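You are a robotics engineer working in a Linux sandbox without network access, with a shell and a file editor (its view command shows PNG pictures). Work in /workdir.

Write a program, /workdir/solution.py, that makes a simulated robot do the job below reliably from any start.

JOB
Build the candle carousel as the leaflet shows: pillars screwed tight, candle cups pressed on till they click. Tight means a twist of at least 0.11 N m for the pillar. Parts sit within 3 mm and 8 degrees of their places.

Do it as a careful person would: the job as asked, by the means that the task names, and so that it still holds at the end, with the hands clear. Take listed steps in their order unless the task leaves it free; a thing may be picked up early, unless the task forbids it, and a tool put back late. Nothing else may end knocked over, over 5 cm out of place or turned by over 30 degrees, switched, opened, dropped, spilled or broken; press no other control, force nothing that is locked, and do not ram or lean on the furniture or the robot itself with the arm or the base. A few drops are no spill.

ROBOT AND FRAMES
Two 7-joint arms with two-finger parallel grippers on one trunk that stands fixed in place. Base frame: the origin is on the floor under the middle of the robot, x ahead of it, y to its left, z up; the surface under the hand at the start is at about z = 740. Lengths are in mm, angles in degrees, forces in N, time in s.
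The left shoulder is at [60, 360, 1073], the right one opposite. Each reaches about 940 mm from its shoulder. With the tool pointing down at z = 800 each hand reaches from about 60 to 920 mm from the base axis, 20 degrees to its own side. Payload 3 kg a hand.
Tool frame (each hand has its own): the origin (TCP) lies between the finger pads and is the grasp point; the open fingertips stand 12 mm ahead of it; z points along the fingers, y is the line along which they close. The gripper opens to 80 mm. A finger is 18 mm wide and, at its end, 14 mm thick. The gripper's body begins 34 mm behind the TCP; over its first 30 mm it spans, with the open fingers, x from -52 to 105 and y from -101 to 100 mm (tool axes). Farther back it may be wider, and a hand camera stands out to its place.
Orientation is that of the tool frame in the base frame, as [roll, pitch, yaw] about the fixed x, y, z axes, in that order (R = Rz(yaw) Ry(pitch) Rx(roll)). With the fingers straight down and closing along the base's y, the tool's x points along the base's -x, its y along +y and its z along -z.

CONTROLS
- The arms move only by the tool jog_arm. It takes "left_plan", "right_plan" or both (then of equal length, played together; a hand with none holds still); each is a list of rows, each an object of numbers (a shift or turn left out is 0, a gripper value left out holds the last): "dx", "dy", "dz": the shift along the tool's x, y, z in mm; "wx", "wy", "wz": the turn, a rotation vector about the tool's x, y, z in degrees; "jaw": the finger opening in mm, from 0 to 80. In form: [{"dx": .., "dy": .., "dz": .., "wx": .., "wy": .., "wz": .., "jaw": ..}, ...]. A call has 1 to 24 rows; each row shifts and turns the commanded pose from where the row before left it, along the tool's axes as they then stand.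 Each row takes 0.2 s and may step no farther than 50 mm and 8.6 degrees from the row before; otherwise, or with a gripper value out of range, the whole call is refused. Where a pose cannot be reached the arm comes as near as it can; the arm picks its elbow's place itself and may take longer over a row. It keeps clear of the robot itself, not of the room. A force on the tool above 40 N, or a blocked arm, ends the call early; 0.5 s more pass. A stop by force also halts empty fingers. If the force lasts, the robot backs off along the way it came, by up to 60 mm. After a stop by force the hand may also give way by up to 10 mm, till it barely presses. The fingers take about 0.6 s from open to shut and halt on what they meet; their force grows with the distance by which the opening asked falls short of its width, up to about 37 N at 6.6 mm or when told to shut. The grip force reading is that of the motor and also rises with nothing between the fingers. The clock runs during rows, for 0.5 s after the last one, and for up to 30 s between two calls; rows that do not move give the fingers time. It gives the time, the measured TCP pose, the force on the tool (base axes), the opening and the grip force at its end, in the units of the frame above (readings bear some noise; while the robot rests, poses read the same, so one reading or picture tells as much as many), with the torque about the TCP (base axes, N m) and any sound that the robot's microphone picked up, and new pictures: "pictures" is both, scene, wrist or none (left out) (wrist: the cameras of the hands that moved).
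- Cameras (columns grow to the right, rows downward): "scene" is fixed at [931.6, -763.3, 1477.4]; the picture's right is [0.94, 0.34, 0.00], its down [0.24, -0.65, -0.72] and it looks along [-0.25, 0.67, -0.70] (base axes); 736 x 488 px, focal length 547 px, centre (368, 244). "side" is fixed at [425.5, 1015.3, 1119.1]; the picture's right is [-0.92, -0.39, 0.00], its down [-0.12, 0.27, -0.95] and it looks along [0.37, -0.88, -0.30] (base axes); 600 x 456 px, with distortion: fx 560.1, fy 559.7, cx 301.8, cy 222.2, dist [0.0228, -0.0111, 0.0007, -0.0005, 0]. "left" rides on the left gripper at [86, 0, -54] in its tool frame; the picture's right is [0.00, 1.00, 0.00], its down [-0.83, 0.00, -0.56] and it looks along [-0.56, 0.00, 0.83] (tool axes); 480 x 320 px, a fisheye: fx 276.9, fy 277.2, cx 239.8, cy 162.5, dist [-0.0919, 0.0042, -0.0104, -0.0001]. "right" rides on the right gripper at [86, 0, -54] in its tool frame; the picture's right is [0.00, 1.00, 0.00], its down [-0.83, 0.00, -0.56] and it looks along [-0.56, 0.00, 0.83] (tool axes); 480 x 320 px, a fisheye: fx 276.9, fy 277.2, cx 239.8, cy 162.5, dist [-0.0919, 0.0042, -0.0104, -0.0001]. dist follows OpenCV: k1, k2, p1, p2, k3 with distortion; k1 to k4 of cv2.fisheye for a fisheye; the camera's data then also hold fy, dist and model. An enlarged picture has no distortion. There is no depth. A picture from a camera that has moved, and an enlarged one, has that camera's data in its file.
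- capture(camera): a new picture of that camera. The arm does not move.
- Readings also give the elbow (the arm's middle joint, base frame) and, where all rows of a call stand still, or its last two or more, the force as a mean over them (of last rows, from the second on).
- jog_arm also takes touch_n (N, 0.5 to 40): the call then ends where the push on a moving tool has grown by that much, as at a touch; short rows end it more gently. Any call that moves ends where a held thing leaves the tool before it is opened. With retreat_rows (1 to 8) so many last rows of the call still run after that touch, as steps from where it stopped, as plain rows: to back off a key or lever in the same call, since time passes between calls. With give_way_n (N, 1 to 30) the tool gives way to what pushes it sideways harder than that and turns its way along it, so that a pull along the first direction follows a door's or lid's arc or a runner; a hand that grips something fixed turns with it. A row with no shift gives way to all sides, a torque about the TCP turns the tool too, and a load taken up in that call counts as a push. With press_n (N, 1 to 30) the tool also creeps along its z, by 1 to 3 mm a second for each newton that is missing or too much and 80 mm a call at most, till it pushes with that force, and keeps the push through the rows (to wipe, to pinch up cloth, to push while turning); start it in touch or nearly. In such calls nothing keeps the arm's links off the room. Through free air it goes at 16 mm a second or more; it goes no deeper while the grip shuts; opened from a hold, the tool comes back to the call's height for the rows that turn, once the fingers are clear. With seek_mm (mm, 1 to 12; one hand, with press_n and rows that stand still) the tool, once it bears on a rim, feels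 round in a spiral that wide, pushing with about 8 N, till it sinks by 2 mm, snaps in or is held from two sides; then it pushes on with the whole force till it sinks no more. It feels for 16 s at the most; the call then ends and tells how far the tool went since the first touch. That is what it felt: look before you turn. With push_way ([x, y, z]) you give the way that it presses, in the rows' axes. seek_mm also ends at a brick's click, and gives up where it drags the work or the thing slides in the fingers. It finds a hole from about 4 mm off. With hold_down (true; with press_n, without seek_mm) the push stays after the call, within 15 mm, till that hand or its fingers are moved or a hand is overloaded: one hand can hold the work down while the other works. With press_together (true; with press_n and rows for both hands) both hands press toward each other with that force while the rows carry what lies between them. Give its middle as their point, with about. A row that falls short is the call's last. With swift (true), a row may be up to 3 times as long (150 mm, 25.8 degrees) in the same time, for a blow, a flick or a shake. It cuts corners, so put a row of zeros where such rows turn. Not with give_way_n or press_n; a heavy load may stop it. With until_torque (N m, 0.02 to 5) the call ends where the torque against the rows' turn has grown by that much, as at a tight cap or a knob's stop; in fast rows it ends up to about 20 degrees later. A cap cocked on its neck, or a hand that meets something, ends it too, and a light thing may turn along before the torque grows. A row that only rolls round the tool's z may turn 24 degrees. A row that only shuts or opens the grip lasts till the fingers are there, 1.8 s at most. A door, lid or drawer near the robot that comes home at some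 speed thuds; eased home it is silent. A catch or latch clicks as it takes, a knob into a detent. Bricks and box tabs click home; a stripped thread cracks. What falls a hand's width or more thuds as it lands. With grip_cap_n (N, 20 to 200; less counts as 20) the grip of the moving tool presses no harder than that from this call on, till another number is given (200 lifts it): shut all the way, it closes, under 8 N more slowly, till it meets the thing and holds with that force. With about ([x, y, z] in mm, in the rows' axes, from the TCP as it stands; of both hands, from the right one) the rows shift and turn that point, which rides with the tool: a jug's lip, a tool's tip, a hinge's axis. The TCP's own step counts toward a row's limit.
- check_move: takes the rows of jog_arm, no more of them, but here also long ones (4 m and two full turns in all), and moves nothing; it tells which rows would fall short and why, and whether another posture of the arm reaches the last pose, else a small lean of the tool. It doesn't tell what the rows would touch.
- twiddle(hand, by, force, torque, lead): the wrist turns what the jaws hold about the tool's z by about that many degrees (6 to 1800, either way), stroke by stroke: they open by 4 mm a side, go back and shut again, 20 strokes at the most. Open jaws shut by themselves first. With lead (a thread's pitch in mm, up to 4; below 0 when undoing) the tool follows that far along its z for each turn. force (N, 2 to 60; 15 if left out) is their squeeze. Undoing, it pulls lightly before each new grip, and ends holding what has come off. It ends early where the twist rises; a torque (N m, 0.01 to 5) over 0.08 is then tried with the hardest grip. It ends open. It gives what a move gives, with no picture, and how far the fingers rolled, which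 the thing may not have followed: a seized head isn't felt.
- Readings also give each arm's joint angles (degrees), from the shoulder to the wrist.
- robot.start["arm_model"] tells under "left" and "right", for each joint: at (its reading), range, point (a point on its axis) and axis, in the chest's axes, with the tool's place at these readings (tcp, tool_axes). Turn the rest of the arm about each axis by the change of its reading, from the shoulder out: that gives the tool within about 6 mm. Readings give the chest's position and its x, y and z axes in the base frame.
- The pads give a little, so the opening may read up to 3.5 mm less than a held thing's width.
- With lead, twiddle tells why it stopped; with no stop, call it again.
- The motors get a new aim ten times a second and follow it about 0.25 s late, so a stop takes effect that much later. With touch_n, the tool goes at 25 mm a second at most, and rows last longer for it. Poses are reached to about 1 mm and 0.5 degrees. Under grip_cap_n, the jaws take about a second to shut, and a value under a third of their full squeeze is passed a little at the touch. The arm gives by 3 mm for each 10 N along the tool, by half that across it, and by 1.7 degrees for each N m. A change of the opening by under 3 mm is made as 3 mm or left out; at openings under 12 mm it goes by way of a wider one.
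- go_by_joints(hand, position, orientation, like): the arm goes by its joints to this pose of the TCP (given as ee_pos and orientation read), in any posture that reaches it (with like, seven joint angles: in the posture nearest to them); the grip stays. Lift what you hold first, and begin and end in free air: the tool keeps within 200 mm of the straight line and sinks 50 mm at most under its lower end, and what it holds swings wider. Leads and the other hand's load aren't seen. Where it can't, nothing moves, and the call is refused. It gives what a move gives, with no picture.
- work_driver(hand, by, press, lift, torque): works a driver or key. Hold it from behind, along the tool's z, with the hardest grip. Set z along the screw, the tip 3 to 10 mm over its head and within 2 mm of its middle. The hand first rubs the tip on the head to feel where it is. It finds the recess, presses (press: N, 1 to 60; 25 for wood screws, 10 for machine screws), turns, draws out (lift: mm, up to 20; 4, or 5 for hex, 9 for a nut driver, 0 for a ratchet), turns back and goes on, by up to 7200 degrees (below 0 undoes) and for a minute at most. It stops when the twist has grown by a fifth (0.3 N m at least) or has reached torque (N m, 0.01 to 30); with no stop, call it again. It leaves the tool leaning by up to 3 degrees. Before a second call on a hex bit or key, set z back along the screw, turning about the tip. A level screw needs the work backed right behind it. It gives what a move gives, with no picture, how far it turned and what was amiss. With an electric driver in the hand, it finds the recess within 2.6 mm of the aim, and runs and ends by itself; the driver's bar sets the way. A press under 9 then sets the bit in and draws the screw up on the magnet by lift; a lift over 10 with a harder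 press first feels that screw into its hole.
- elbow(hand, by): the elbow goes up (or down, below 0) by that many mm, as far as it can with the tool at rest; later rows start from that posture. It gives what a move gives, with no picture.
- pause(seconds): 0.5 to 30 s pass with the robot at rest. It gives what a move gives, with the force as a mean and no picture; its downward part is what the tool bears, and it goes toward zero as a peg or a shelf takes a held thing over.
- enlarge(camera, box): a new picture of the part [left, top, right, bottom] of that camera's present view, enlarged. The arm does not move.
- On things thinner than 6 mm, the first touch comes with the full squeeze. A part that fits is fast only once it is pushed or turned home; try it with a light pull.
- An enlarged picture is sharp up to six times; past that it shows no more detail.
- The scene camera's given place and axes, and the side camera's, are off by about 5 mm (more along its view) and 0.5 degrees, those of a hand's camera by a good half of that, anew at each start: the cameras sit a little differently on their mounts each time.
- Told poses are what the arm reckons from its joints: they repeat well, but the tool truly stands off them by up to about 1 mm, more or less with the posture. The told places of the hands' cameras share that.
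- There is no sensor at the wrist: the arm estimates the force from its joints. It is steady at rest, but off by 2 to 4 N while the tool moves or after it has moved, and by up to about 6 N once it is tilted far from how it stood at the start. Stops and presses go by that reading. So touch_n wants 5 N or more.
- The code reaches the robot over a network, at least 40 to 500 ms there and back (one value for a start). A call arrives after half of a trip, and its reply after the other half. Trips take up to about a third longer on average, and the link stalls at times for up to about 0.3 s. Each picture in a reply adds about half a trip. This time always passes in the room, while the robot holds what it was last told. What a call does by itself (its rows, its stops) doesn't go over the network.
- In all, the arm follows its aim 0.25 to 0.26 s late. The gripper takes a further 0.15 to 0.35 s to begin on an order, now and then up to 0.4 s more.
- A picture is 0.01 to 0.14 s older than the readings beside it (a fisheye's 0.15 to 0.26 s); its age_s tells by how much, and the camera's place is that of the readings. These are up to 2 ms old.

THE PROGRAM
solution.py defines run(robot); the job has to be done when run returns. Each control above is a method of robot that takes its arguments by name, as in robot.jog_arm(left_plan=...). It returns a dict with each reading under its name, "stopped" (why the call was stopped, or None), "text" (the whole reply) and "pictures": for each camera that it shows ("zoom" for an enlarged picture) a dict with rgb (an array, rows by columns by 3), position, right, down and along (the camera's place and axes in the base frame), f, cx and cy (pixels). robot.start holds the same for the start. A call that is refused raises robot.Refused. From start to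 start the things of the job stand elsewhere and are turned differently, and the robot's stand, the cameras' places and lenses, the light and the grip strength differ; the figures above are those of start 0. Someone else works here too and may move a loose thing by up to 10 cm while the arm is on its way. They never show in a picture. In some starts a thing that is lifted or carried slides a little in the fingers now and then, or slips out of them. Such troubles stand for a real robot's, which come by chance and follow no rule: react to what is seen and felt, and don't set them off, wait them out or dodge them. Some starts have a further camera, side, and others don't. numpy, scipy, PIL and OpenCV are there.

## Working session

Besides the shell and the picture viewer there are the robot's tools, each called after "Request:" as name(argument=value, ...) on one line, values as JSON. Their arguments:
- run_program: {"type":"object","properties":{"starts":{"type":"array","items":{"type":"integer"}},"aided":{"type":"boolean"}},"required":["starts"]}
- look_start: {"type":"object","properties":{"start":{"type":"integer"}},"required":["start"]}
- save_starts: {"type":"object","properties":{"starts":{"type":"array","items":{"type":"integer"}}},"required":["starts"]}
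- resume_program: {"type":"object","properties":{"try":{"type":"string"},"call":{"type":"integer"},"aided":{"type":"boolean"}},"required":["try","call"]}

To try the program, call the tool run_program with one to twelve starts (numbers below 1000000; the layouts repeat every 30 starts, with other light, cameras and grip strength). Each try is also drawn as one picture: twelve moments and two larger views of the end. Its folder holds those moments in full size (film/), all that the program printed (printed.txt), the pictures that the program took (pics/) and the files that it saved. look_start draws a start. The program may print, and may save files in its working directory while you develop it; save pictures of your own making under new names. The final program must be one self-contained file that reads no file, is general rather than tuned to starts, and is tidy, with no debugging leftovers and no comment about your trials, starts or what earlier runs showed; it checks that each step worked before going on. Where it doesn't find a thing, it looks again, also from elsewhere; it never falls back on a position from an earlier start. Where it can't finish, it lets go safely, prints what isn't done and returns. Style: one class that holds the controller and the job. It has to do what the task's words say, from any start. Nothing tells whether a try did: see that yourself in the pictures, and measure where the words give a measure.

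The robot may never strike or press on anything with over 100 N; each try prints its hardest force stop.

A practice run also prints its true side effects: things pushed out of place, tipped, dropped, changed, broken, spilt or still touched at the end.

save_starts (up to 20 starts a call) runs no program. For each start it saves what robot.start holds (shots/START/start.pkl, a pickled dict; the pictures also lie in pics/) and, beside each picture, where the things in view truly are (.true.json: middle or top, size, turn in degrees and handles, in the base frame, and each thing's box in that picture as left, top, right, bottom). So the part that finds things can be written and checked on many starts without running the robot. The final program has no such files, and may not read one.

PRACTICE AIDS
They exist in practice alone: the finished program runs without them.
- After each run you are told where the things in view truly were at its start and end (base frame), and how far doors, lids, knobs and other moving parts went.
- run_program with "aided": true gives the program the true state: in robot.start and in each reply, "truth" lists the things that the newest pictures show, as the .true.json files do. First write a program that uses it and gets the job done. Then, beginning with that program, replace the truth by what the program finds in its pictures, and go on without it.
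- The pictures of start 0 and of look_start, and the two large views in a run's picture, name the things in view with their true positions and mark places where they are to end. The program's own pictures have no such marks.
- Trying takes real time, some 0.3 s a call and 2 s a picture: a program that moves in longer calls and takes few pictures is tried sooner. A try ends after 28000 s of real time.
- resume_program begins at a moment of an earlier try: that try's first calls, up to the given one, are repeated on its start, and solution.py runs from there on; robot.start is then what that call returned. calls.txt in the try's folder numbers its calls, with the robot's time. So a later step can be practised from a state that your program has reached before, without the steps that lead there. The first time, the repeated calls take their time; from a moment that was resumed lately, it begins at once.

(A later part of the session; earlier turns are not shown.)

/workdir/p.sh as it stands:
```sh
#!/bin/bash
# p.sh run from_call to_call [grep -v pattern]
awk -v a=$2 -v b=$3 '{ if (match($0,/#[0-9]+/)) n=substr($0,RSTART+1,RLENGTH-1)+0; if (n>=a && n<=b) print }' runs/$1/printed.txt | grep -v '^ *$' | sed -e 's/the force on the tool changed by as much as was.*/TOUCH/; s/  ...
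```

Request:
run_program(starts=[120,121,123,125,127,131,132,135,137,140,143,146], aided=true)

```text
start 120: the program ran to its end; ended at 1390 s after 462 calls; force stops 0; side effects: none; picture: runs/021_start120/film.png
truly, at the start (base frame, mm): carousel base middle [673.0, -16.0, 761.0], turned 176.0 degrees; carousel platter middle [708.0, 209.0, 825.0], turned 103.0 degrees; dog figure middle [706.0, -363.0, 763.0], turned 32.0 degrees; doghouse figure middle [859.0, -418.0, 762.0], turned 158.0 degrees; fir tree figure middle [706.0, -300.0, 766.0], turned -66.0 degrees; crossbeam middle [650.0, 417.0, 746.0], turned -113.0 degrees; fan wheel middle [837.0, 426.0, 765.0], turned -32.0 degrees; red candle middle [787.0, -199.0, 786.0], turned -94.0 degrees; red candle middle [785.0, -241.0, 786.0], turned -94.0 degrees; red candle middle [782.0, -282.0, 786.0], turned -94.0 degrees; red candle middle [779.0, -324.0, 786.0], turned -94.0 degrees; pillar middle [776.0, -372.0, 819.0], turned -4.0 degrees; pillar middle [773.0, -422.0, 819.0], turned -4.0 degrees; candle cup middle [697.0, -230.0, 754.0], turned 150.0 degrees; candle cup middle [620.0, -188.0, 754.0], turned 42.0 degrees; candle cup middle [579.0, -253.0, 754.0], turned 61.0 degrees
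truly, at the end (base frame, mm): carousel base middle [661.0, -32.0, 761.0], turned -171.0 degrees; carousel platter middle [622.0, -5.0, 857.0], turned 36.0 degrees; dog figure middle [706.0, -363.0, 763.0], turned 32.0 degrees; doghouse figure middle [626.0, -435.0, 762.0], turned 78.0 degrees; fir tree figure middle [672.0, 223.0, 766.0], turned 114.0 degrees; crossbeam middle [650.0, 417.0, 746.0], turned -113.0 degrees; fan wheel middle [837.0, 426.0, 765.0], turned -32.0 degrees; red candle middle [787.0, -199.0, 786.0], turned -94.0 degrees; red candle middle [785.0, -241.0, 786.0], turned -94.0 degrees; red candle middle [782.0, -283.0, 786.0], turned -94.0 degrees; red candle middle [779.0, -324.0, 786.0], turned -94.0 degrees; pillar middle [730.0, -22.0, 832.0], turned 16.0 degrees; pillar middle [592.0, -43.0, 832.0], turned 39.0 degrees; candle cup middle [697.0, -230.0, 754.0], turned 150.0 degrees; candle cup middle [620.0, -188.0, 754.0], turned 42.0 degrees; candle cup middle [579.0, -253.0, 754.0], turned 61.0 degrees

start 121: the program ran to its end; ended at 1754 s after 692 calls; force stops 1, the hardest at 40 N; side effects: none; picture: runs/021_start121/film.png
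truly, at the start (base frame, mm): carousel base middle [790.0, 4.0, 761.0], turned -95.0 degrees; carousel platter middle [689.0, 190.0, 825.0], turned -90.0 degrees; dog figure middle [623.0, -60.0, 763.0], turned 1.0 degrees; doghouse figure middle [670.0, -357.0, 762.0], turned 108.0 degrees; fir tree figure middle [779.0, -467.0, 766.0], turned 161.0 degrees; crossbeam middle [615.0, 252.0, 746.0], turned -90.0 degrees; fan wheel middle [821.0, 369.0, 765.0], turned -9.0 degrees; red candle middle [829.0, -163.0, 786.0], turned -93.0 degrees; red candle middle [827.0, -205.0, 786.0], turned -93.0 degrees; red candle middle [825.0, -247.0, 786.0], turned -93.0 degrees; red candle middle [823.0, -289.0, 786.0], turned -93.0 degrees; pillar middle [820.0, -337.0, 819.0], turned -3.0 degrees; pillar middle [818.0, -387.0, 819.0], turned -3.0 degrees; candle cup middle [628.0, 44.0, 754.0], turned -145.0 degrees; candle cup middle [922.0, -233.0, 754.0], turned 150.0 degrees; candle cup middle [641.0, -455.0, 754.0], turned -16.0 degrees
truly, at the end (base frame, mm): carousel base middle [680.0, -111.0, 761.0], turned 168.0 degrees; carousel platter middle [681.0, -110.0, 849.0], turned -131.0 degrees; dog figure middle [676.0, -144.0, 793.0], turned -6.0 degrees; doghouse figure middle [713.0, -99.0, 792.0], turned -12.0 degrees; fir tree figure middle [655.0, -89.0, 796.0], turned 60.0 degrees; crossbeam middle [615.0, 252.0, 746.0], turned -90.0 degrees; fan wheel middle [821.0, 369.0, 765.0], turned -9.0 degrees; red candle middle [829.0, -163.0, 786.0], turned -93.0 degrees; red candle middle [653.0, -479.0, 778.0], turned -150.0 degrees; red candle middle [674.0, -569.0, 778.0], turned -105.0 degrees; red candle middle [823.0, -289.0, 786.0], turned -93.0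 degrees; pillar middle [749.0, -125.0, 832.0], turned -9.0 degrees; pillar middle [612.0, -96.0, 832.0], turned 3.0 degrees; candle cup middle [754.0, -63.0, 774.0], turned -55.0 degrees; candle cup middle [698.0, -446.0, 754.0], turned -6.0 degrees; candle cup middle [728.0, -184.0, 774.0], turned -28.0 degrees

start 123: the program ran to its end; ended at 1184 s after 367 calls; force stops 0; side effects: carousel platter is still touched; carousel tree is still touched; picture: runs/021_start123/film.png
truly, at the start (base frame, mm): carousel base middle [737.0, 87.0, 761.0], turned -88.0 degrees; carousel platter middle [652.0, 346.0, 825.0], turned 18.0 degrees; dog figure middle [668.0, -257.0, 763.0], turned -21.0 degrees; doghouse figure middle [912.0, -233.0, 762.0], turned -167.0 degrees; fir tree figure middle [678.0, -186.0, 766.0], turned 17.0 degrees; crossbeam middle [651.0, 572.0, 746.0], turned 96.0 degrees; fan wheel middle [849.0, 314.0, 765.0], turned -82.0 degrees; red candle middle [795.0, -111.0, 786.0], turned -89.0 degrees; red candle middle [796.0, -153.0, 786.0], turned -89.0 degrees; red candle middle [796.0, -195.0, 786.0], turned -89.0 degrees; red candle middle [797.0, -237.0, 786.0], turned -89.0 degrees; pillar middle [798.0, -285.0, 819.0], turned 1.0 degrees; pillar middle [799.0, -335.0, 819.0], turned 1.0 degrees; candle cup middle [594.0, -77.0, 754.0], turned 11.0 degrees; candle cup middle [585.0, 185.0, 754.0], turned -167.0 degrees; candle cup middle [676.0, -97.0, 754.0], turned -66.0 degrees
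truly, at the end (base frame, mm): carousel base middle [672.0, 39.0, 761.0], turned -170.0 degrees; carousel platter middle [635.0, 19.0, 858.0], turned 123.0 degrees; dog figure middle [668.0, -257.0, 763.0], turned -21.0 degrees; doghouse figure middle [912.0, -233.0, 762.0], turned -167.0 degrees; fir tree figure middle [672.0, 6.0, 816.0], turned 46.0 degrees; crossbeam middle [651.0, 572.0, 746.0], turned 96.0 degrees; fan wheel middle [849.0, 314.0, 765.0], turned -82.0 degrees; red candle middle [795.0, -111.0, 786.0], turned -89.0 degrees; red candle middle [796.0, -153.0, 786.0], turned -89.0 degrees; red candle middle [796.0, -195.0, 786.0], turned -89.0 degrees; red candle middle [797.0, -237.0, 786.0], turned -89.0 degrees; pillar middle [741.0, 52.0, 832.0], turned -12.0 degrees; pillar middle [603.0, 27.0, 832.0], turned 32.0 degrees; candle cup middle [594.0, -77.0, 754.0], turned 11.0 degrees; candle cup middle [585.0, 185.0, 754.0], turned -167.0 degrees; candle cup middle [676.0, -97.0, 754.0], turned -66.0 degrees

start 125: the program ran to its end; ended at 2051 s after 809 calls; force stops 2, the hardest at 40 N; side effects: none; picture: runs/021_start125/film.png
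truly, at the start (base frame, mm): carousel base middle [774.0, -19.0, 761.0], turned -92.0 degrees; carousel platter middle [631.0, 201.0, 825.0], turned -100.0 degrees; dog figure middle [579.0, 89.0, 763.0], turned 102.0 degrees; doghouse figure middle [804.0, -493.0, 762.0], turned -56.0 degrees; fir tree figure middle [874.0, -285.0, 766.0], turned -13.0 degrees; crossbeam middle [630.0, 368.0, 746.0], turned 119.0 degrees; fan wheel middle [820.0, 280.0, 765.0], turned 119.0 degrees; red candle middle [789.0, -178.0, 786.0], turned -90.0 degrees; red candle middle [789.0, -220.0, 786.0], turned -90.0 degrees; red candle middle [789.0, -262.0, 786.0], turned -90.0 degrees; red candle middle [789.0, -304.0, 786.0], turned -90.0 degrees; pillar middle [789.0, -352.0, 819.0], turned 0.0 degrees; pillar middle [789.0, -402.0, 819.0], turned 0.0 degrees; candle cup middle [586.0, -200.0, 754.0], turned 120.0 degrees; candle cup middle [604.0, -319.0, 754.0], turned 150.0 degrees; candle cup middle [695.0, -323.0, 754.0], turned 60.0 degrees
truly, at the end (base frame, mm): carousel base middle [678.0, -42.0, 761.0], turned -169.0 degrees; carousel platter middle [672.0, 1.0, 858.0], turned 66.0 degrees; dog figure middle [668.0, 29.0, 775.0], turned -172.0 degrees; doghouse figure middle [637.0, 6.0, 779.0], turned -164.0 degrees; fir tree figure middle [701.0, 33.0, 772.0], turned 3.0 degrees; crossbeam middle [678.0, -42.0, 891.0], turned -169.0 degrees; fan wheel middle [678.0, -42.0, 925.0], turned 87.0 degrees; red candle middle [630.0, -115.0, 810.0], turned -79.0 degrees; red candle middle [606.0, 7.0, 810.0], turned 161.0 degrees; red candle middle [751.0, -91.0, 810.0], turned -20.0 degrees; red candle middle [727.0, 30.0, 810.0], turned 161.0 degrees; pillar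 middle [747.0, -29.0, 832.0], turned 22.0 degrees; pillar middle [610.0, -56.0, 832.0], turned 31.0 degrees; candle cup middle [727.0, 31.0, 774.0], turned 146.0 degrees; candle cup middle [606.0, 7.0, 774.0], turned -5.0 degrees; candle cup middle [751.0, -91.0, 774.0], turned 93.0 degrees

start 127: the program ran to its end; ended at 1307 s after 486 calls; force stops 0; side effects: carousel tree is still touched; picture: runs/021_start127/film.png
truly, at the start (base frame, mm): carousel base middle [783.0, 49.0, 761.0], turned 2.0 degrees; carousel platter middle [591.0, 177.0, 825.0], turned -6.0 degrees; dog figure middle [892.0, -99.0, 763.0], turned -102.0 degrees; doghouse figure middle [629.0, -97.0, 762.0], turned 152.0 degrees; fir tree figure middle [610.0, -368.0, 766.0], turned -10.0 degrees; crossbeam middle [714.0, 353.0, 746.0], turned 66.0 degrees; fan wheel middle [919.0, 315.0, 765.0], turned 135.0 degrees; red candle middle [788.0, -122.0, 786.0], turned -88.0 degrees; red candle middle [790.0, -164.0, 786.0], turned -88.0 degrees; red candle middle [791.0, -206.0, 786.0], turned -88.0 degrees; red candle middle [793.0, -248.0, 786.0], turned -88.0 degrees; pillar middle [795.0, -296.0, 819.0], turned 2.0 degrees; pillar middle [797.0, -346.0, 819.0], turned 2.0 degrees; candle cup middle [656.0, -202.0, 754.0], turned 51.0 degrees; candle cup middle [609.0, 8.0, 754.0], turned 31.0 degrees; candle cup middle [629.0, -421.0, 754.0], turned 123.0 degrees
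truly, at the end (base frame, mm): carousel base middle [668.0, -9.0, 761.0], turned -167.0 degrees; carousel platter middle [701.0, -36.0, 858.0], turned 113.0 degrees; dog figure middle [892.0, -99.0, 763.0], turned -102.0 degrees; doghouse figure middle [584.0, -253.0, 762.0], turned 150.0 degrees; fir tree figure middle [681.0, -44.0, 813.0], turned 13.0 degrees; crossbeam middle [714.0, 353.0, 746.0], turned 66.0 degrees; fan wheel middle [919.0, 315.0, 765.0], turned 135.0 degrees; red candle middle [788.0, -122.0, 786.0], turned -88.0 degrees; red candle middle [790.0, -164.0, 786.0], turned -88.0 degrees; red candle middle [791.0, -206.0, 786.0], turned -88.0 degrees; red candle middle [793.0, -248.0, 786.0], turned -88.0 degrees; pillar middle [737.0, 6.0, 832.0], turned 22.0 degrees; pillar middle [600.0, -24.0, 832.0], turned 32.0 degrees; candle cup middle [656.0, -202.0, 754.0], turned 51.0 degrees; candle cup middle [694.0, -506.0, 754.0], turned -15.0 degrees; candle cup middle [629.0, -421.0, 754.0], turned 123.0 degrees

start 131: the program ran to its end; ended at 1026 s after 365 calls; force stops 0; side effects: carousel kennel on the floor; picture: runs/021_start131/film.png
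truly, at the start (base frame, mm): carousel base middle [757.0, 4.0, 761.0], turned -86.0 degrees; carousel platter middle [618.0, 226.0, 825.0], turned -85.0 degrees; dog figure middle [652.0, -194.0, 763.0], turned 3.0 degrees; doghouse figure middle [584.0, -85.0, 762.0], turned 82.0 degrees; fir tree figure middle [933.0, -189.0, 766.0], turned 146.0 degrees; crossbeam middle [667.0, 401.0, 746.0], turned -149.0 degrees; fan wheel middle [782.0, 237.0, 765.0], turned 86.0 degrees; red candle middle [801.0, -169.0, 786.0], turned -88.0 degrees; red candle middle [802.0, -211.0, 786.0], turned -88.0 degrees; red candle middle [804.0, -253.0, 786.0], turned -88.0 degrees; red candle middle [806.0, -295.0, 786.0], turned -88.0 degrees; pillar middle [807.0, -343.0, 819.0], turned 2.0 degrees; pillar middle [809.0, -393.0, 819.0], turned 2.0 degrees; candle cup middle [568.0, 34.0, 754.0], turned -8.0 degrees; candle cup middle [689.0, -264.0, 754.0], turned 162.0 degrees; candle cup middle [724.0, -176.0, 754.0], turned -162.0 degrees
truly, at the end (base frame, mm): carousel base middle [660.0, 35.0, 761.0], turned -174.0 degrees; carousel platter middle [624.0, 53.0, 858.0], turned -113.0 degrees; dog figure middle [652.0, -194.0, 763.0], turned 3.0 degrees; doghouse figure middle [820.0, -375.0, 12.0], turned 58.0 degrees; fir tree figure middle [586.0, 67.0, 772.0], turned 121.0 degrees; crossbeam middle [667.0, 401.0, 746.0], turned -149.0 degrees; fan wheel middle [782.0, 237.0, 765.0], turned 86.0 degrees; red candle middle [801.0, -169.0, 786.0], turned -88.0 degrees; red candle middle [802.0, -211.0, 786.0], turned -88.0 degrees; red candle middle [804.0, -253.0, 786.0], turned -88.0 degrees; red candle middle [806.0, -295.0, 786.0], turned -88.0 degrees;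 pillar middle [729.0, 42.0, 832.0], turned 12.0 degrees; pillar middle [590.0, 28.0, 832.0], turned 40.0 degrees; candle cup middle [611.0, -343.0, 754.0], turned -54.0 degrees; candle cup middle [689.0, -264.0, 754.0], turned 162.0 degrees; candle cup middle [724.0, -176.0, 754.0], turned -162.0 degrees

start 132: the program ran to its end; ended at 1239 s after 408 calls; force stops 0; side effects: carousel tree is still touched; picture: runs/021_start132/film.png
truly, at the start (base frame, mm): carousel base middle [775.0, -87.0, 761.0], turned 91.0 degrees; carousel platter middle [607.0, 99.0, 825.0], turned -85.0 degrees; dog figure middle [620.0, -216.0, 763.0], turned -108.0 degrees; doghouse figure middle [679.0, -365.0, 762.0], turned -89.0 degrees; fir tree figure middle [612.0, -459.0, 766.0], turned -154.0 degrees; crossbeam middle [647.0, 306.0, 746.0], turned -64.0 degrees; fan wheel middle [852.0, 295.0, 765.0], turned 53.0 degrees; red candle middle [754.0, -246.0, 786.0], turned -94.0 degrees; red candle middle [751.0, -287.0, 786.0], turned -94.0 degrees; red candle middle [748.0, -329.0, 786.0], turned -94.0 degrees; red candle middle [745.0, -371.0, 786.0], turned -94.0 degrees; pillar middle [741.0, -419.0, 819.0], turned -4.0 degrees; pillar middle [737.0, -469.0, 819.0], turned -4.0 degrees; candle cup middle [779.0, -598.0, 754.0], turned -31.0 degrees; candle cup middle [853.0, -525.0, 754.0], turned -109.0 degrees; candle cup middle [829.0, -329.0, 754.0], turned 111.0 degrees
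truly, at the end (base frame, mm): carousel base middle [679.0, -38.0, 761.0], turned -12.0 degrees; carousel platter middle [639.0, -49.0, 858.0], turned -26.0 degrees; dog figure middle [620.0, -216.0, 763.0], turned -108.0 degrees; doghouse figure middle [679.0, -365.0, 762.0], turned -89.0 degrees; fir tree figure middle [657.0, -68.0, 814.0], turned -116.0 degrees; crossbeam middle [647.0, 306.0, 746.0], turned -64.0 degrees; fan wheel middle [852.0, 295.0, 765.0], turned 53.0 degrees; red candle middle [754.0, -246.0, 786.0], turned -94.0 degrees; red candle middle [751.0, -287.0, 786.0], turned -94.0 degrees; red candle middle [748.0, -329.0, 786.0], turned -94.0 degrees; red candle middle [745.0, -371.0, 786.0], turned -94.0 degrees; pillar middle [748.0, -52.0, 832.0], turned -12.0 degrees; pillar middle [611.0, -24.0, 832.0], turned 44.0 degrees; candle cup middle [779.0, -598.0, 754.0], turned -31.0 degrees; candle cup middle [853.0, -525.0, 754.0], turned -109.0 degrees; candle cup middle [829.0, -329.0, 754.0], turned 111.0 degrees

start 135: the program ran to its end; ended at 1199 s after 372 calls; force stops 0; side effects: none; picture: runs/021_start135/film.png
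truly, at the start (base frame, mm): carousel base middle [784.0, 35.0, 761.0], turned -90.0 degrees; carousel platter middle [620.0, 276.0, 825.0], turned -102.0 degrees; dog figure middle [636.0, -431.0, 763.0], turned -86.0 degrees; doghouse figure middle [619.0, 94.0, 762.0], turned -4.0 degrees; fir tree figure middle [698.0, -250.0, 766.0], turned -82.0 degrees; crossbeam middle [668.0, 457.0, 746.0], turned -95.0 degrees; fan wheel middle [941.0, 341.0, 765.0], turned 43.0 degrees; red candle middle [776.0, -124.0, 786.0], turned -91.0 degrees; red candle middle [775.0, -166.0, 786.0], turned -91.0 degrees; red candle middle [774.0, -208.0, 786.0], turned -91.0 degrees; red candle middle [773.0, -250.0, 786.0], turned -91.0 degrees; pillar middle [773.0, -298.0, 819.0], turned -1.0 degrees; pillar middle [772.0, -348.0, 819.0], turned -1.0 degrees; candle cup middle [575.0, -112.0, 754.0], turned 49.0 degrees; candle cup middle [736.0, -444.0, 754.0], turned -87.0 degrees; candle cup middle [593.0, -255.0, 754.0], turned 61.0 degrees
truly, at the end (base frame, mm): carousel base middle [659.0, -6.0, 761.0], turned -169.0 degrees; carousel platter middle [701.0, -20.0, 858.0], turned 14.0 degrees; dog figure middle [636.0, -431.0, 763.0], turned -86.0 degrees; doghouse figure middle [650.0, -338.0, 762.0], turned -60.0 degrees; fir tree figure middle [677.0, -239.0, 766.0], turned -81.0 degrees; crossbeam middle [668.0, 457.0, 746.0], turned -95.0 degrees; fan wheel middle [941.0, 341.0, 765.0], turned 43.0 degrees; red candle middle [776.0, -124.0, 786.0], turned -91.0 degrees; red candle middle [775.0, -166.0, 786.0], turned -91.0 degrees; red candle middle [774.0, -208.0, 786.0], turned -91.0 degrees; red candle middle [773.0, -250.0, 786.0], turned -91.0 degrees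; pillar middle [728.0, 6.0, 832.0], turned 14.0 degrees; pillar middle [590.0, -19.0, 832.0], turned 26.0 degrees; candle cup middle [575.0, -112.0, 754.0], turned 49.0 degrees; candle cup middle [736.0, -444.0, 754.0], turned -87.0 degrees; candle cup middle [593.0, -255.0, 754.0], turned 61.0 degrees

start 137: the program ran to its end; ended at 1166 s after 385 calls; force stops 0; side effects: carousel tree on the floor; picture: runs/021_start137/film.png
truly, at the start (base frame, mm): carousel base middle [761.0, 9.0, 761.0], turned -81.0 degrees; carousel platter middle [660.0, 205.0, 825.0], turned 92.0 degrees; dog figure middle [629.0, -219.0, 763.0], turned 34.0 degrees; doghouse figure middle [688.0, -257.0, 762.0], turned 5.0 degrees; fir tree figure middle [679.0, -495.0, 766.0], turned 31.0 degrees; crossbeam middle [638.0, 364.0, 746.0], turned -63.0 degrees; fan wheel middle [866.0, 400.0, 765.0], turned 73.0 degrees; red candle middle [789.0, -178.0, 786.0], turned -90.0 degrees; red candle middle [789.0, -220.0, 786.0], turned -90.0 degrees; red candle middle [789.0, -262.0, 786.0], turned -90.0 degrees; red candle middle [789.0, -304.0, 786.0], turned -90.0 degrees; pillar middle [789.0, -352.0, 819.0], turned 0.0 degrees; pillar middle [789.0, -402.0, 819.0], turned 0.0 degrees; candle cup middle [571.0, 86.0, 754.0], turned 96.0 degrees; candle cup middle [627.0, -413.0, 754.0], turned -155.0 degrees; candle cup middle [852.0, -293.0, 754.0], turned -86.0 degrees
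truly, at the end (base frame, mm): carousel base middle [665.0, -25.0, 761.0], turned -169.0 degrees; carousel platter middle [633.0, -53.0, 858.0], turned 130.0 degrees; dog figure middle [672.0, -281.0, 763.0], turned 1.0 degrees; doghouse figure middle [683.0, 35.0, 772.0], turned 162.0 degrees; fir tree figure middle [363.0, -33.0, 10.0], turned 152.0 degrees; crossbeam middle [638.0, 364.0, 746.0], turned -63.0 degrees; fan wheel middle [866.0, 400.0, 765.0], turned 73.0 degrees; red candle middle [789.0, -178.0, 786.0], turned -90.0 degrees; red candle middle [789.0, -220.0, 786.0], turned -90.0 degrees; red candle middle [789.0, -262.0, 786.0], turned -90.0 degrees; red candle middle [789.0, -304.0, 786.0], turned -90.0 degrees; pillar middle [734.0, -12.0, 832.0], turned 17.0 degrees; pillar middle [597.0, -38.0, 832.0], turned 26.0 degrees; candle cup middle [571.0, 86.0, 754.0], turned 96.0 degrees; candle cup middle [627.0, -413.0, 754.0], turned -155.0 degrees; candle cup middle [852.0, -293.0, 754.0], turned -86.0 degrees

start 140: the program ran to its end; ended at 1169 s after 366 calls; force stops 0; side effects: carousel platter is still touched; carousel tree is still touched; picture: runs/021_start140/film.png
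truly, at the start (base frame, mm): carousel base middle [730.0, -10.0, 761.0], turned -90.0 degrees; carousel platter middle [677.0, 244.0, 825.0], turned -107.0 degrees; dog figure middle [650.0, -362.0, 763.0], turned -130.0 degrees; doghouse figure middle [692.0, -234.0, 762.0], turned -31.0 degrees; fir tree figure middle [912.0, -110.0, 766.0], turned -45.0 degrees; crossbeam middle [607.0, 471.0, 746.0], turned -85.0 degrees; fan wheel middle [752.0, 443.0, 765.0], turned 164.0 degrees; red candle middle [780.0, -161.0, 786.0], turned -87.0 degrees; red candle middle [782.0, -203.0, 786.0], turned -87.0 degrees; red candle middle [784.0, -245.0, 786.0], turned -87.0 degrees; red candle middle [786.0, -287.0, 786.0], turned -87.0 degrees; pillar middle [789.0, -335.0, 819.0], turned 3.0 degrees; pillar middle [791.0, -385.0, 819.0], turned 3.0 degrees; candle cup middle [709.0, -169.0, 754.0], turned -117.0 degrees; candle cup middle [817.0, -465.0, 754.0], turned -61.0 degrees; candle cup middle [704.0, -344.0, 754.0], turned 23.0 degrees
truly, at the end (base frame, mm): carousel base middle [655.0, -20.0, 761.0], turned -176.0 degrees; carousel platter middle [697.0, -34.0, 858.0], turned 19.0 degrees; dog figure middle [650.0, -362.0, 763.0], turned -130.0 degrees; doghouse figure middle [692.0, -234.0, 762.0], turned -31.0 degrees; fir tree figure middle [660.0, -55.0, 815.0], turned 158.0 degrees; crossbeam middle [607.0, 471.0, 746.0], turned -85.0 degrees; fan wheel middle [752.0, 443.0, 765.0], turned 164.0 degrees; red candle middle [780.0, -161.0, 786.0], turned -87.0 degrees; red candle middle [782.0, -203.0, 786.0], turned -87.0 degrees; red candle middle [784.0, -245.0, 786.0], turned -87.0 degrees; red candle middle [786.0, -287.0, 786.0], turned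 -87.0 degrees; pillar middle [725.0, -15.0, 832.0], turned 8.0 degrees; pillar middle [586.0, -26.0, 832.0], turned 40.0 degrees; candle cup middle [709.0, -169.0, 754.0], turned -117.0 degrees; candle cup middle [817.0, -465.0, 754.0], turned -61.0 degrees; candle cup middle [704.0, -344.0, 754.0], turned 23.0 degrees

start 143: the program ran to its end; ended at 1025 s after 369 calls; force stops 0; side effects: carousel kennel on the floor; picture: runs/021_start143/film.png
truly, at the start (base frame, mm): carousel base middle [753.0, 46.0, 761.0], turned -13.0 degrees; carousel platter middle [636.0, 274.0, 825.0], turned 6.0 degrees; dog figure middle [878.0, -132.0, 763.0], turned -66.0 degrees; doghouse figure middle [644.0, -123.0, 762.0], turned 4.0 degrees; fir tree figure middle [625.0, -308.0, 766.0], turned -166.0 degrees; crossbeam middle [668.0, 497.0, 746.0], turned 62.0 degrees; fan wheel middle [819.0, 283.0, 765.0], turned 0.0 degrees; red candle middle [748.0, -129.0, 786.0], turned -88.0 degrees; red candle middle [750.0, -171.0, 786.0], turned -88.0 degrees; red candle middle [751.0, -213.0, 786.0], turned -88.0 degrees; red candle middle [753.0, -255.0, 786.0], turned -88.0 degrees; pillar middle [755.0, -303.0, 819.0], turned 2.0 degrees; pillar middle [756.0, -353.0, 819.0], turned 2.0 degrees; candle cup middle [600.0, -263.0, 754.0], turned -91.0 degrees; candle cup middle [829.0, -315.0, 754.0], turned 0.0 degrees; candle cup middle [684.0, -371.0, 754.0], turned 111.0 degrees
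truly, at the end (base frame, mm): carousel base middle [666.0, 11.0, 761.0], turned 15.0 degrees; carousel platter middle [633.0, -17.0, 858.0], turned 16.0 degrees; dog figure middle [662.0, -27.0, 804.0], turned 3.0 degrees; doghouse figure middle [81.0, 345.0, 11.0], turned -3.0 degrees; fir tree figure middle [584.0, 32.0, 770.0], turned 19.0 degrees; crossbeam middle [668.0, 497.0, 746.0], turned 62.0 degrees; fan wheel middle [819.0, 283.0, 765.0], turned 0.0 degrees; red candle middle [748.0, -129.0, 786.0], turned -88.0 degrees; red candle middle [750.0, -171.0, 786.0], turned -88.0 degrees; red candle middle [751.0, -213.0, 786.0], turned -88.0 degrees; red candle middle [753.0, -255.0, 786.0], turned -88.0 degrees; pillar middle [733.0, 29.0, 832.0], turned 22.0 degrees; pillar middle [598.0, -7.0, 832.0], turned 31.0 degrees; candle cup middle [600.0, -263.0, 754.0], turned -91.0 degrees; candle cup middle [829.0, -315.0, 754.0], turned 0.0 degrees; candle cup middle [684.0, -371.0, 754.0], turned 111.0 degrees

start 146: the program ran to its end; ended at 1223 s after 491 calls; force stops 0; side effects: carousel tree is still touched; picture: runs/021_start146/film.png
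truly, at the start (base frame, mm): carousel base middle [719.0, 139.0, 761.0], turned -88.0 degrees; carousel platter middle [604.0, 353.0, 825.0], turned 48.0 degrees; dog figure middle [569.0, -247.0, 763.0], turned 144.0 degrees; doghouse figure middle [727.0, -231.0, 762.0], turned -172.0 degrees; fir tree figure middle [697.0, -117.0, 766.0], turned 40.0 degrees; crossbeam middle [616.0, 567.0, 746.0], turned -123.0 degrees; fan wheel middle [829.0, 454.0, 765.0], turned -107.0 degrees; red candle middle [881.0, -90.0, 786.0], turned -110.0 degrees; red candle middle [866.0, -129.0, 786.0], turned -110.0 degrees; red candle middle [851.0, -169.0, 786.0], turned -110.0 degrees; red candle middle [837.0, -208.0, 786.0], turned -110.0 degrees; pillar middle [820.0, -253.0, 819.0], turned -20.0 degrees; pillar middle [802.0, -300.0, 819.0], turned -20.0 degrees; candle cup middle [759.0, -388.0, 754.0], turned -121.0 degrees; candle cup middle [708.0, -329.0, 754.0], turned -54.0 degrees; candle cup middle [559.0, -82.0, 754.0], turned -148.0 degrees
truly, at the end (base frame, mm): carousel base middle [668.0, 44.0, 761.0], turned -176.0 degrees; carousel platter middle [624.0, 26.0, 859.0], turned 114.0 degrees; dog figure middle [569.0, -247.0, 763.0], turned 144.0 degrees; doghouse figure middle [727.0, -231.0, 762.0], turned -172.0 degrees; fir tree figure middle [667.0, 19.0, 810.0], turned -21.0 degrees; crossbeam middle [616.0, 567.0, 746.0], turned -123.0 degrees; fan wheel middle [829.0, 454.0, 765.0], turned -107.0 degrees; red candle middle [881.0, -90.0, 786.0], turned -110.0 degrees; red candle middle [866.0, -129.0, 786.0], turned -110.0 degrees; red candle middle [851.0, -169.0, 786.0], turned -110.0 degrees; red candle middle [837.0, -208.0, 786.0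], turned -110.0 degrees; pillar middle [598.0, 40.0, 832.0], turned -7.0 degrees; pillar middle [738.0, 49.0, 832.0], turned -12.0 degrees; candle cup middle [759.0, -388.0, 754.0], turned -121.0 degrees; candle cup middle [708.0, -329.0, 754.0], turned -54.0 degrees; candle cup middle [559.0, -82.0, 754.0], turned -148.0 degrees
```

```bash
cd /workdir; n=$(grep -m1 '===== platter' runs/021_start120/printed.txt | sed 's/#\([0-9]*\).*/\1/'); ./p.sh 021_start120 $n $((n+45)); grep -h '!!!!!' runs/021_start1*/printed.txt | cut -d' ' -f3- | sort | uniq -c | sort -rn | cut -c1-160
```

```text
#111 t322 fit base W q0.46 (660.9 -33.1 740.0 | 8.9 l0.0) d [-1.1 -1.7 0. ] err -0.1 -1.1 0.5 yaw -0.1
#111 t322 fit base W q0.46 (660.8 -33.2 740.0 | 8.9 l0.0) d [-0. -0. 0.] err -0.2 -1.2 0.5 yaw -0.1
#111 t322 fit base W F q0.41 (661.0 -33.2 740.0 | 9.0 l0.0) d [ 0.2 -0. 0. ] err 0.0 -1.2 0.5 yaw -0.0
#111 t322 ===== platter cpu 60
#111 t322 PICK platter left score 19.4 az 118 tilt 0 (707.3 206.4 740.0 | -17.2 l0.0)
#115 t338 fit platter W q0.52 (708.0 208.1 740.0 | -17.1 l0.0) d [0.7 1.7 0. ] err 0.0 -0.9 0.0 yaw -0.1
#119 t346 fit platter held W q0.52 (707.9 208.5 770.0 | -17.0 l0.1) d [0.5 0.1 0. ] err 0.1 -0.4 0.0 yaw 0.0
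#119 t346 fit platter held W q0.52 (708.0 208.5 770.0 | -17.0 l0.1) d [ 0. -0. -0.] err 0.1 -0.4 -0.0 yaw 0.0
#119 t346 fit platter held W q0.53 (707.9 208.5 770.0 | -16.9 l0.1) d [-0. 0. -0.] err 0.0 -0.4 -0.0 yaw 0.1
#119 t346 HELD platter (707.9 208.5 770.0 | -17.0 l0.1) d [ 0.5 0.1 -0. ] err 0.1 -0.4 0.0 yaw 0.0
#119 t346 opening 7.5 34.3 joints [3.6, 30.6, 10.9, 99.3, -7.3, 51.2, -44.3]
#122 t354 fit base W q0.35 (661.7 -33.6 740.0 | 9.0 l0.0) d [ 0.6 -0.5 0. ] err 0.7 -1.6 0.5 yaw -0.0
#122 t354 fit platter held W q0.49 (661.3 -33.8 818.9 | -36.0 l0.3) d [-0.1 0. 0. ] err -0.6 -1.3 -0.1 yaw -0.0
#122 t354 fit platter held W q0.50 (661.3 -33.7 819.1 | -36.0 l0.4) d [0. 0.1 0.2] err -0.6 -1.2 0.1 yaw -0.0
#122 t354 fit platter held W q0.46 (661.4 -34.0 818.1 | -36.0 l1.1) d [ 0.1 -0.3 -1. ] err -0.7 -0.4 -0.9 yaw -0.0
#122 t354 HELD platter (661.3 -33.8 818.9 | -36.0 l0.3) d [-0.1 0. 0. ] err -0.6 -1.3 -0.1 yaw -0.0
#124 t359 fit platter held Z q0.28 (662.0 -34.4 805.3 | -36.2 l0.3) d [0.7 0.6 0. ] err 0.1 -2.0 -13.7 yaw -0.2
#124 t359 HELD platter (662.0 -34.4 805.3 | -36.2 l0.3) d [0.7 0.6 0. ] 
#127 t366 touch -0.1 off [ 0.2 -0.9] [ 0.3 -0.9] az 99
 #128 left {'press_n': 6} [661.5, -34.3, 911.4] F [1.1, 1.7, 5.3] Mz 0.1 w 7.5
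#128 t368 PROUD platter 6 [-0.1 0.3 -0.8]
#130 t372 glide calls 1 err [-0.4 -0.5 -1.7] [19.6, 38.0, 18.0, 81.6, -12.2, 62.4, -41.7]
#131 t372 fit base W q0.38 (662.2 -33.6 740.0 | 8.3 l0.0) d [0.5 0. 0. ] err 1.2 -1.6 0.5 yaw -0.7
#131 t372 ===== tree cpu 68
#131 t372 PICK platter right score 19.3 az 173 tilt 0 (662.2 -33.6 764.0 | -36.7 l0.0)
#133 t386 glide calls 2 err [ 1.6 -0.4 -1. ] [-18.3, -20.9, -5.9, 139.4, -2.6, 61.1, -112.8]
#137 t395 fit platter W q0.45 (661.1 -33.3 764.0 | -35.8 l0.0) d [-1. 0.2 -0. ] err 0.1 -1.3 -0.0 yaw 0.2
#140 t401 fit platter held W q0.45 (660.6 -33.4 764.0 | -35.7 l0.0) d [-0.5 -0.1 0. ] err -0.4 -0.4 -0.0 yaw 0.3
#140 t401 fit platter held W q0.46 (660.6 -33.4 764.1 | -35.7 l0.4) d [0. 0. 0.1] err -1.0 -0.4 0.1 yaw 0.3
#140 t401 fit platter held W q0.49 (660.6 -33.5 764.2 | -35.7 l0.4) d [-0. -0. 0.1] err -1.0 -0.4 0.2 yaw 0.3
#140 t401 HELD platter (660.6 -33.4 764.0 | -35.7 l0.0) d [-0.5 -0.1 0. ] err -0.4 -0.4 0.0 yaw 0.3
#140 t401 opening 7.5 34.0 joints [22.6, 33.8, 6.9, 94.5, -4.8, 52.1, 37.2]
#142 t412 release platter (662.2 -33.6 764.0 | 133.3 l0.0)
#144 t415 glide calls 1 err [-0.8 1.5 -0.8] [-1.7, 36.1, 37.3, 92.2, -24.4, 60.1, -120.3]
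#145 t417 glide calls 1 err [-0.9 1.1 -0.6] [-1.9, 35.4, 37.6, 91.8, -23.9, 61.1, -120.7]
#146 t417 fit platter W q0.48 (661.1 -33.9 764.0 | 133.9 l0.0) d [-1.1 -0.3 0. ] err -0.9 -1.9 0.0 yaw 0.9
#146 t417 fit platter W q0.50 (660.9 -33.9 764.0 | 132.9 l0.0) d [-0.2 0.1 0. ] err -1.1 -1.9 0.0 yaw -0.1
#146 t417 PICK tree right score 18.7 az -150 tilt 0 (704.9 -301.7 740.0 | -0.1 l0.0)
#149 t430 glide calls 2 err [0.1 1.9 0. ] [-1.4, 37.3, 7.0, 104.5, -6.5, 38.6, -20.9]
#150 t430 fit tree W q0.45 (705.3 -300.6 740.0 | -0.1 l0.0) d [0.4 1.1 0. ] err -0.7 -0.6 0.0
#154 t440 glide calls 2 err [ 0.3 -0.2 -0.1] [-0.6, 40.2, 6.2, 103.7, -7.2, 36.2, -19.8]
#155 t440 fit tree held W q0.48 (705.8 -301.1 770.4 | -0.6 l0.5) d [0.1 1.3 0. ] err -0.2 0.1 -0.6
#155 t440 fit tree held W q0.52 (705.9 -301.0 770.7 | -0.6 l1.0) d [0.1 0.1 0.3] err -0.5 -0.0 -0.3
#155 t440 fit tree held W q0.51 (705.9 -301.0 770.7 | -0.6 l1.0) d [-0. -0. 0.] err -0.6 -0.0 -0.3
#155 t440 HELD tree (705.8 -301.1 770.4 | -0.6 l0.5) d [0.1 1.3 0. ] err -0.2 0.1 -0.6
#155 t440 opening 22.0 34.2 joints [-0.6, 40.2, 6.2, 103.7, -7.2, 36.2, -19.8]
     16 !!!!! the right hand was stopped on its way: stopped in row 4 (right hand): the force on the tool changed by as much as was asked; the commanded pose no
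      9 !!!!! the tree is not to be seen
      9 !!!!! the right hand was stopped on its way: stopped in row 3 (right hand): the force on the tool changed by as much as was asked; the commanded pose no
      9 !!!!! the fallen tree cannot be taken up
      6 !!!!! the tree sits badly in the fingers
      5 !!!!! the right hand was stopped on its way: stopped in row 5 (right hand): the force on the tool changed by as much as was asked; the commanded pose no
      4 !!!!! the fingers missed the platter
      3 !!!!! the tree is no longer where it was
      3 !!!!! the right hand does not reach its goal
      3 !!!!! the cup is not where it was
      2 !!!!! the right hand was stopped on its way: stopped in row 2 (right hand): the force on the tool passed its limit at 40 N (the readings are from after 
      2 !!!!! the pillar does not go into its place
      2 !!!!! the cup is no longer where it was
      2 !!!!! the base cannot be brought within reach
      2 !!!!! Traceback (most recent call last):
      1 !!!!! the right hand was stopped on its way: stopped in row 13 (right hand): the arm was blocked (forearm on something outside); the commanded pose is n
      1 !!!!! the platter is not where it was
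      1 !!!!! the platter is no longer where it was
      1 !!!!! the left hand was stopped on its way: stopped in row 3 (left hand): the force on the tool changed by as much as was asked; the commanded pose now 
      1 !!!!! the dog does not go into its place
      1 !!!!! the cup does not go into its place
      1 !!!!! the beam is not to be seen
```

```bash
cd /workdir; W=230 ./p.sh 021_start120 156 200 | head -70
```

```text
#157 t445 fit tree held W q0.45 (617.7 -423.1 766.0 | 14.3 l0.3) d [-0.2 0. 0. ] err -0.2 -0.0 0.0
#157 t445 fit tree held W q0.49 (617.6 -423.2 766.5 | 14.3 l0.7) d [-0.1 -0.1 0.5] err -0.6 -0.4 0.5
#157 t445 fit tree held W q0.49 (617.6 -423.2 766.5 | 14.3 l0.7) d [-0. -0. 0.] err -0.6 -0.4 0.5
#157 t445 HELD tree (617.7 -423.1 766.0 | 14.3 l0.3) d [-0.2 0. -0. ] err -0.2 -0.0 0.0
#159 t452 touch -0.4 off [-0.3 -0.1] [-0.1 0.1] az -135
#159 t452 release tree (617.9 -422.9 740.0 | 14.7 l0.0)
#161 t456 PICK tree right score 13.5 az -120 tilt -30 (617.9 -422.9 740.0 | 14.7 l0.0)
#164 t462 fit tree W q0.47 (616.9 -423.7 740.0 | 14.7 l0.0) d [-1.1 -0.8 0. ] err -1.1 -0.7 -0.0
#168 t470 fit tree held W q0.37 (617.4 -422.6 769.6 | 14.7 l0.0) d [0.7 1.6 0. ] err -0.6 0.4 -0.4
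#168 t470 fit tree held W q0.46 (618.0 -421.7 769.3 | 14.7 l0.5) d [ 0.6 0.9 -0.3] err -0.1 1.1 -0.7
#168 t470 fit tree held W q0.46 (618.0 -421.6 769.3 | 14.7 l0.6) d [0. 0. 0.] err -0.1 1.1 -0.7
#168 t470 HELD tree (617.4 -422.6 769.6 | 14.7 l0.0) d [0.7 1.6 0. ] err -0.6 0.4 -0.4
#168 t470 opening 22.0 33.8 joints [-51.9, 37.9, 40.6, 128.7, 21.1, 15.5, -98.8]
#171 t480 fit base W q0.25 (659.8 -31.8 740.0 | 8.3 l0.0) d [-2.3 1.8 0. ] err -1.2 0.2 0.5 yaw -0.7
#171 t480 fit tree held W q0.34 (668.8 -66.9 851.6 | 42.7 l0.1) d [-0.1 -0.3 0. ] err -1.2 0.1 -0.4
#171 t480 fit tree held W q0.38 (668.8 -67.3 851.2 | 42.7 l0.9) d [ 0.1 -0.4 -0.4] err -1.2 0.1 -0.8
#171 t480 fit tree held W q0.38 (668.8 -67.2 851.2 | 42.7 l0.9) d [0. 0.1 0. ] err -1.2 0.2 -0.8
#171 t480 HELD tree (668.8 -66.9 851.6 | 42.7 l0.1) d [-0.1 -0.3 0. ] err -1.2 0.1 -0.4
#173 t486 fit tree held Z q0.34 (666.9 -64.6 798.4 | 42.7 l0.1) d [-0.2 0.7 0. ] err -3.2 2.4 -53.6
#173 t486 HELD tree (666.9 -64.6 798.4 | 42.7 l0.1) d [-0.2 0.7 0. ] 
#173 t486 fit platter Z q0.22 (660.5 -35.6 764.0 | 133.1 l0.0) d [ 1.9 -3.5 0. ] err -1.5 -3.6 0.0 yaw 0.1
#173 t486 fit tree held Z F q0.48 (666.8 -64.9 797.6 | 42.7 l0.1) d [-0.1 -0.3 -0.8] err -3.3 2.2 -54.4
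#173 t486 tint -0.71
#173 t486 fit platter Z F q0.19 (659.5 -36.0 762.2 | 133.1 l0.0) d [-1. -0.3 -1.8] err -2.5 -4.0 -1.8 yaw 0.1
 #176 right {'touch_n': 6} [668.9, -68.1, 797.7] F [-1.9, -0.6, 1.6] Mz 0.05 w 22.0 row 8: TOUCH
#176 t493 touch 2.4 off [0.8 0.2] [1. 1.2] az -92
 #177 right {'press_n': 6} [669.2, -68.0, 797.2] F [-3.0, 1.3, 6.2] Mz 0.05 w 22.0
#177 t495 PROUD tree 6 [1.9 1.3 1.3]
#178 t495 tint -0.71
#180 t499 glide calls 2 err [ 0.3 -0.2 0.3] [-11.6, 46.2, 36.4, 106.3, 7.1, 25.4, -80.7]
#181 t499 fit base W q0.17 (660.3 -32.7 740.0 | 8.3 l0.0) d [ 0.4 -0.9 0. ] err -0.7 -0.7 0.5 yaw -0.7
#181 t499 fit tree held W q0.34 (669.2 -67.1 797.5 | 43.2 l0.1) d [ 0.4 -0.2 0. ] err -0.8 -0.1 -0.5
#181 t499 fit tree held W q0.39 (669.2 -67.2 797.9 | 43.2 l1.7) d [-0. -0.1 0.4] err -0.8 0.6 -0.1
#181 t499 fit tree held W q0.37 (669.2 -67.5 797.9 | 43.2 l1.8) d [-0. -0.3 -0. ] err -0.8 0.3 -0.1
#181 t499 HELD tree (669.2 -67.1 797.5 | 43.2 l0.1) d [ 0.4 -0.2 0. ] err -0.8 -0.1 -0.5
#183 t503 fit tree held Z q0.30 (668.4 -70.0 798.5 | 43.2 l0.1) d [-0.4 -0.8 0. ] err -1.6 -2.9 0.5
#183 t503 HELD tree (668.4 -70.0 798.5 | 43.2 l0.1) d [-0.4 -0.8 -0. ] 
#183 t503 fit platter Z q0.22 (659.8 -35.5 764.0 | 134.0 l0.0) d [-1.1 1.1 0. ] err -1.2 -3.5 0.0 yaw 1.0
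#183 t503 fit tree held Z F q0.52 (668.4 -69.4 798.4 | 43.2 l0.1) d [-0. 0.6 -0.2] err -1.6 -2.3 0.4
#183 t503 tint -0.69
#183 t503 fit platter Z F q0.23 (659.3 -36.1 762.3 | 134.0 l0.0) d [-0.5 -0.6 -1.7] err -1.7 -4.1 -1.7 yaw 1.0
#186 t510 touch -1.6 off [-0.3 0.6] [0.3 0.7] az -91
 #187 right {'press_n': 6} [668.9, -67.2, 793.5] F [-1.6, -1.6, 5.4] Mz 0.23 w 22.0
#187 t511 PROUD tree 6 [-2. 0.6 0.4]
#188 t511 tint -0.21
#190 t516 glide calls 1 err [-0.7 0.2 -1.7] [-12.7, 44.3, 37.7, 106.8, 7.0, 27.4, -80.7]
#191 t516 fit base W q0.24 (660.0 -33.0 740.0 | 9.1 l0.0) d [-0.2 -0.3 0. ] err -1.0 -1.0 0.5 yaw 0.1
#191 t516 ===== house cpu 95
#192 t522 glide calls 1 err [-0.4 0.3 -1.9] [-2.7, 43.1, -2.4, 88.9, 3.7, 38.2, -7.0]
#193 t522 fit house W q0.54 (860.1 -419.4 740.0 | 158.9 l0.0) d [2.9 0.6 0. ] err 1.1 -1.4 -0.5 yaw 0.9
#197 t530 fit house W q0.54 (859.1 -418.5 740.0 | 157.1 l0.0) d [-1.1 0.8 0. ] err 0.1 -0.5 -0.5 yaw -0.9
#198 t530 fit house Z q0.28 (858.8 -418.7 740.0 | 157.2 l0.0) d [-0.3 -0.1 0. ] err -0.2 -0.7 -0.5 yaw -0.8
#198 t530 fit house Z q0.28 (858.8 -418.6 740.0 | 157.2 l0.0) d [-0. 0. 0.] err -0.2 -0.6 -0.5 yaw -0.8
#198 t530 PICK platter left score 19.3 az 30 tilt -0 (659.6 -35.8 764.0 | 134.8 l0.0)
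```

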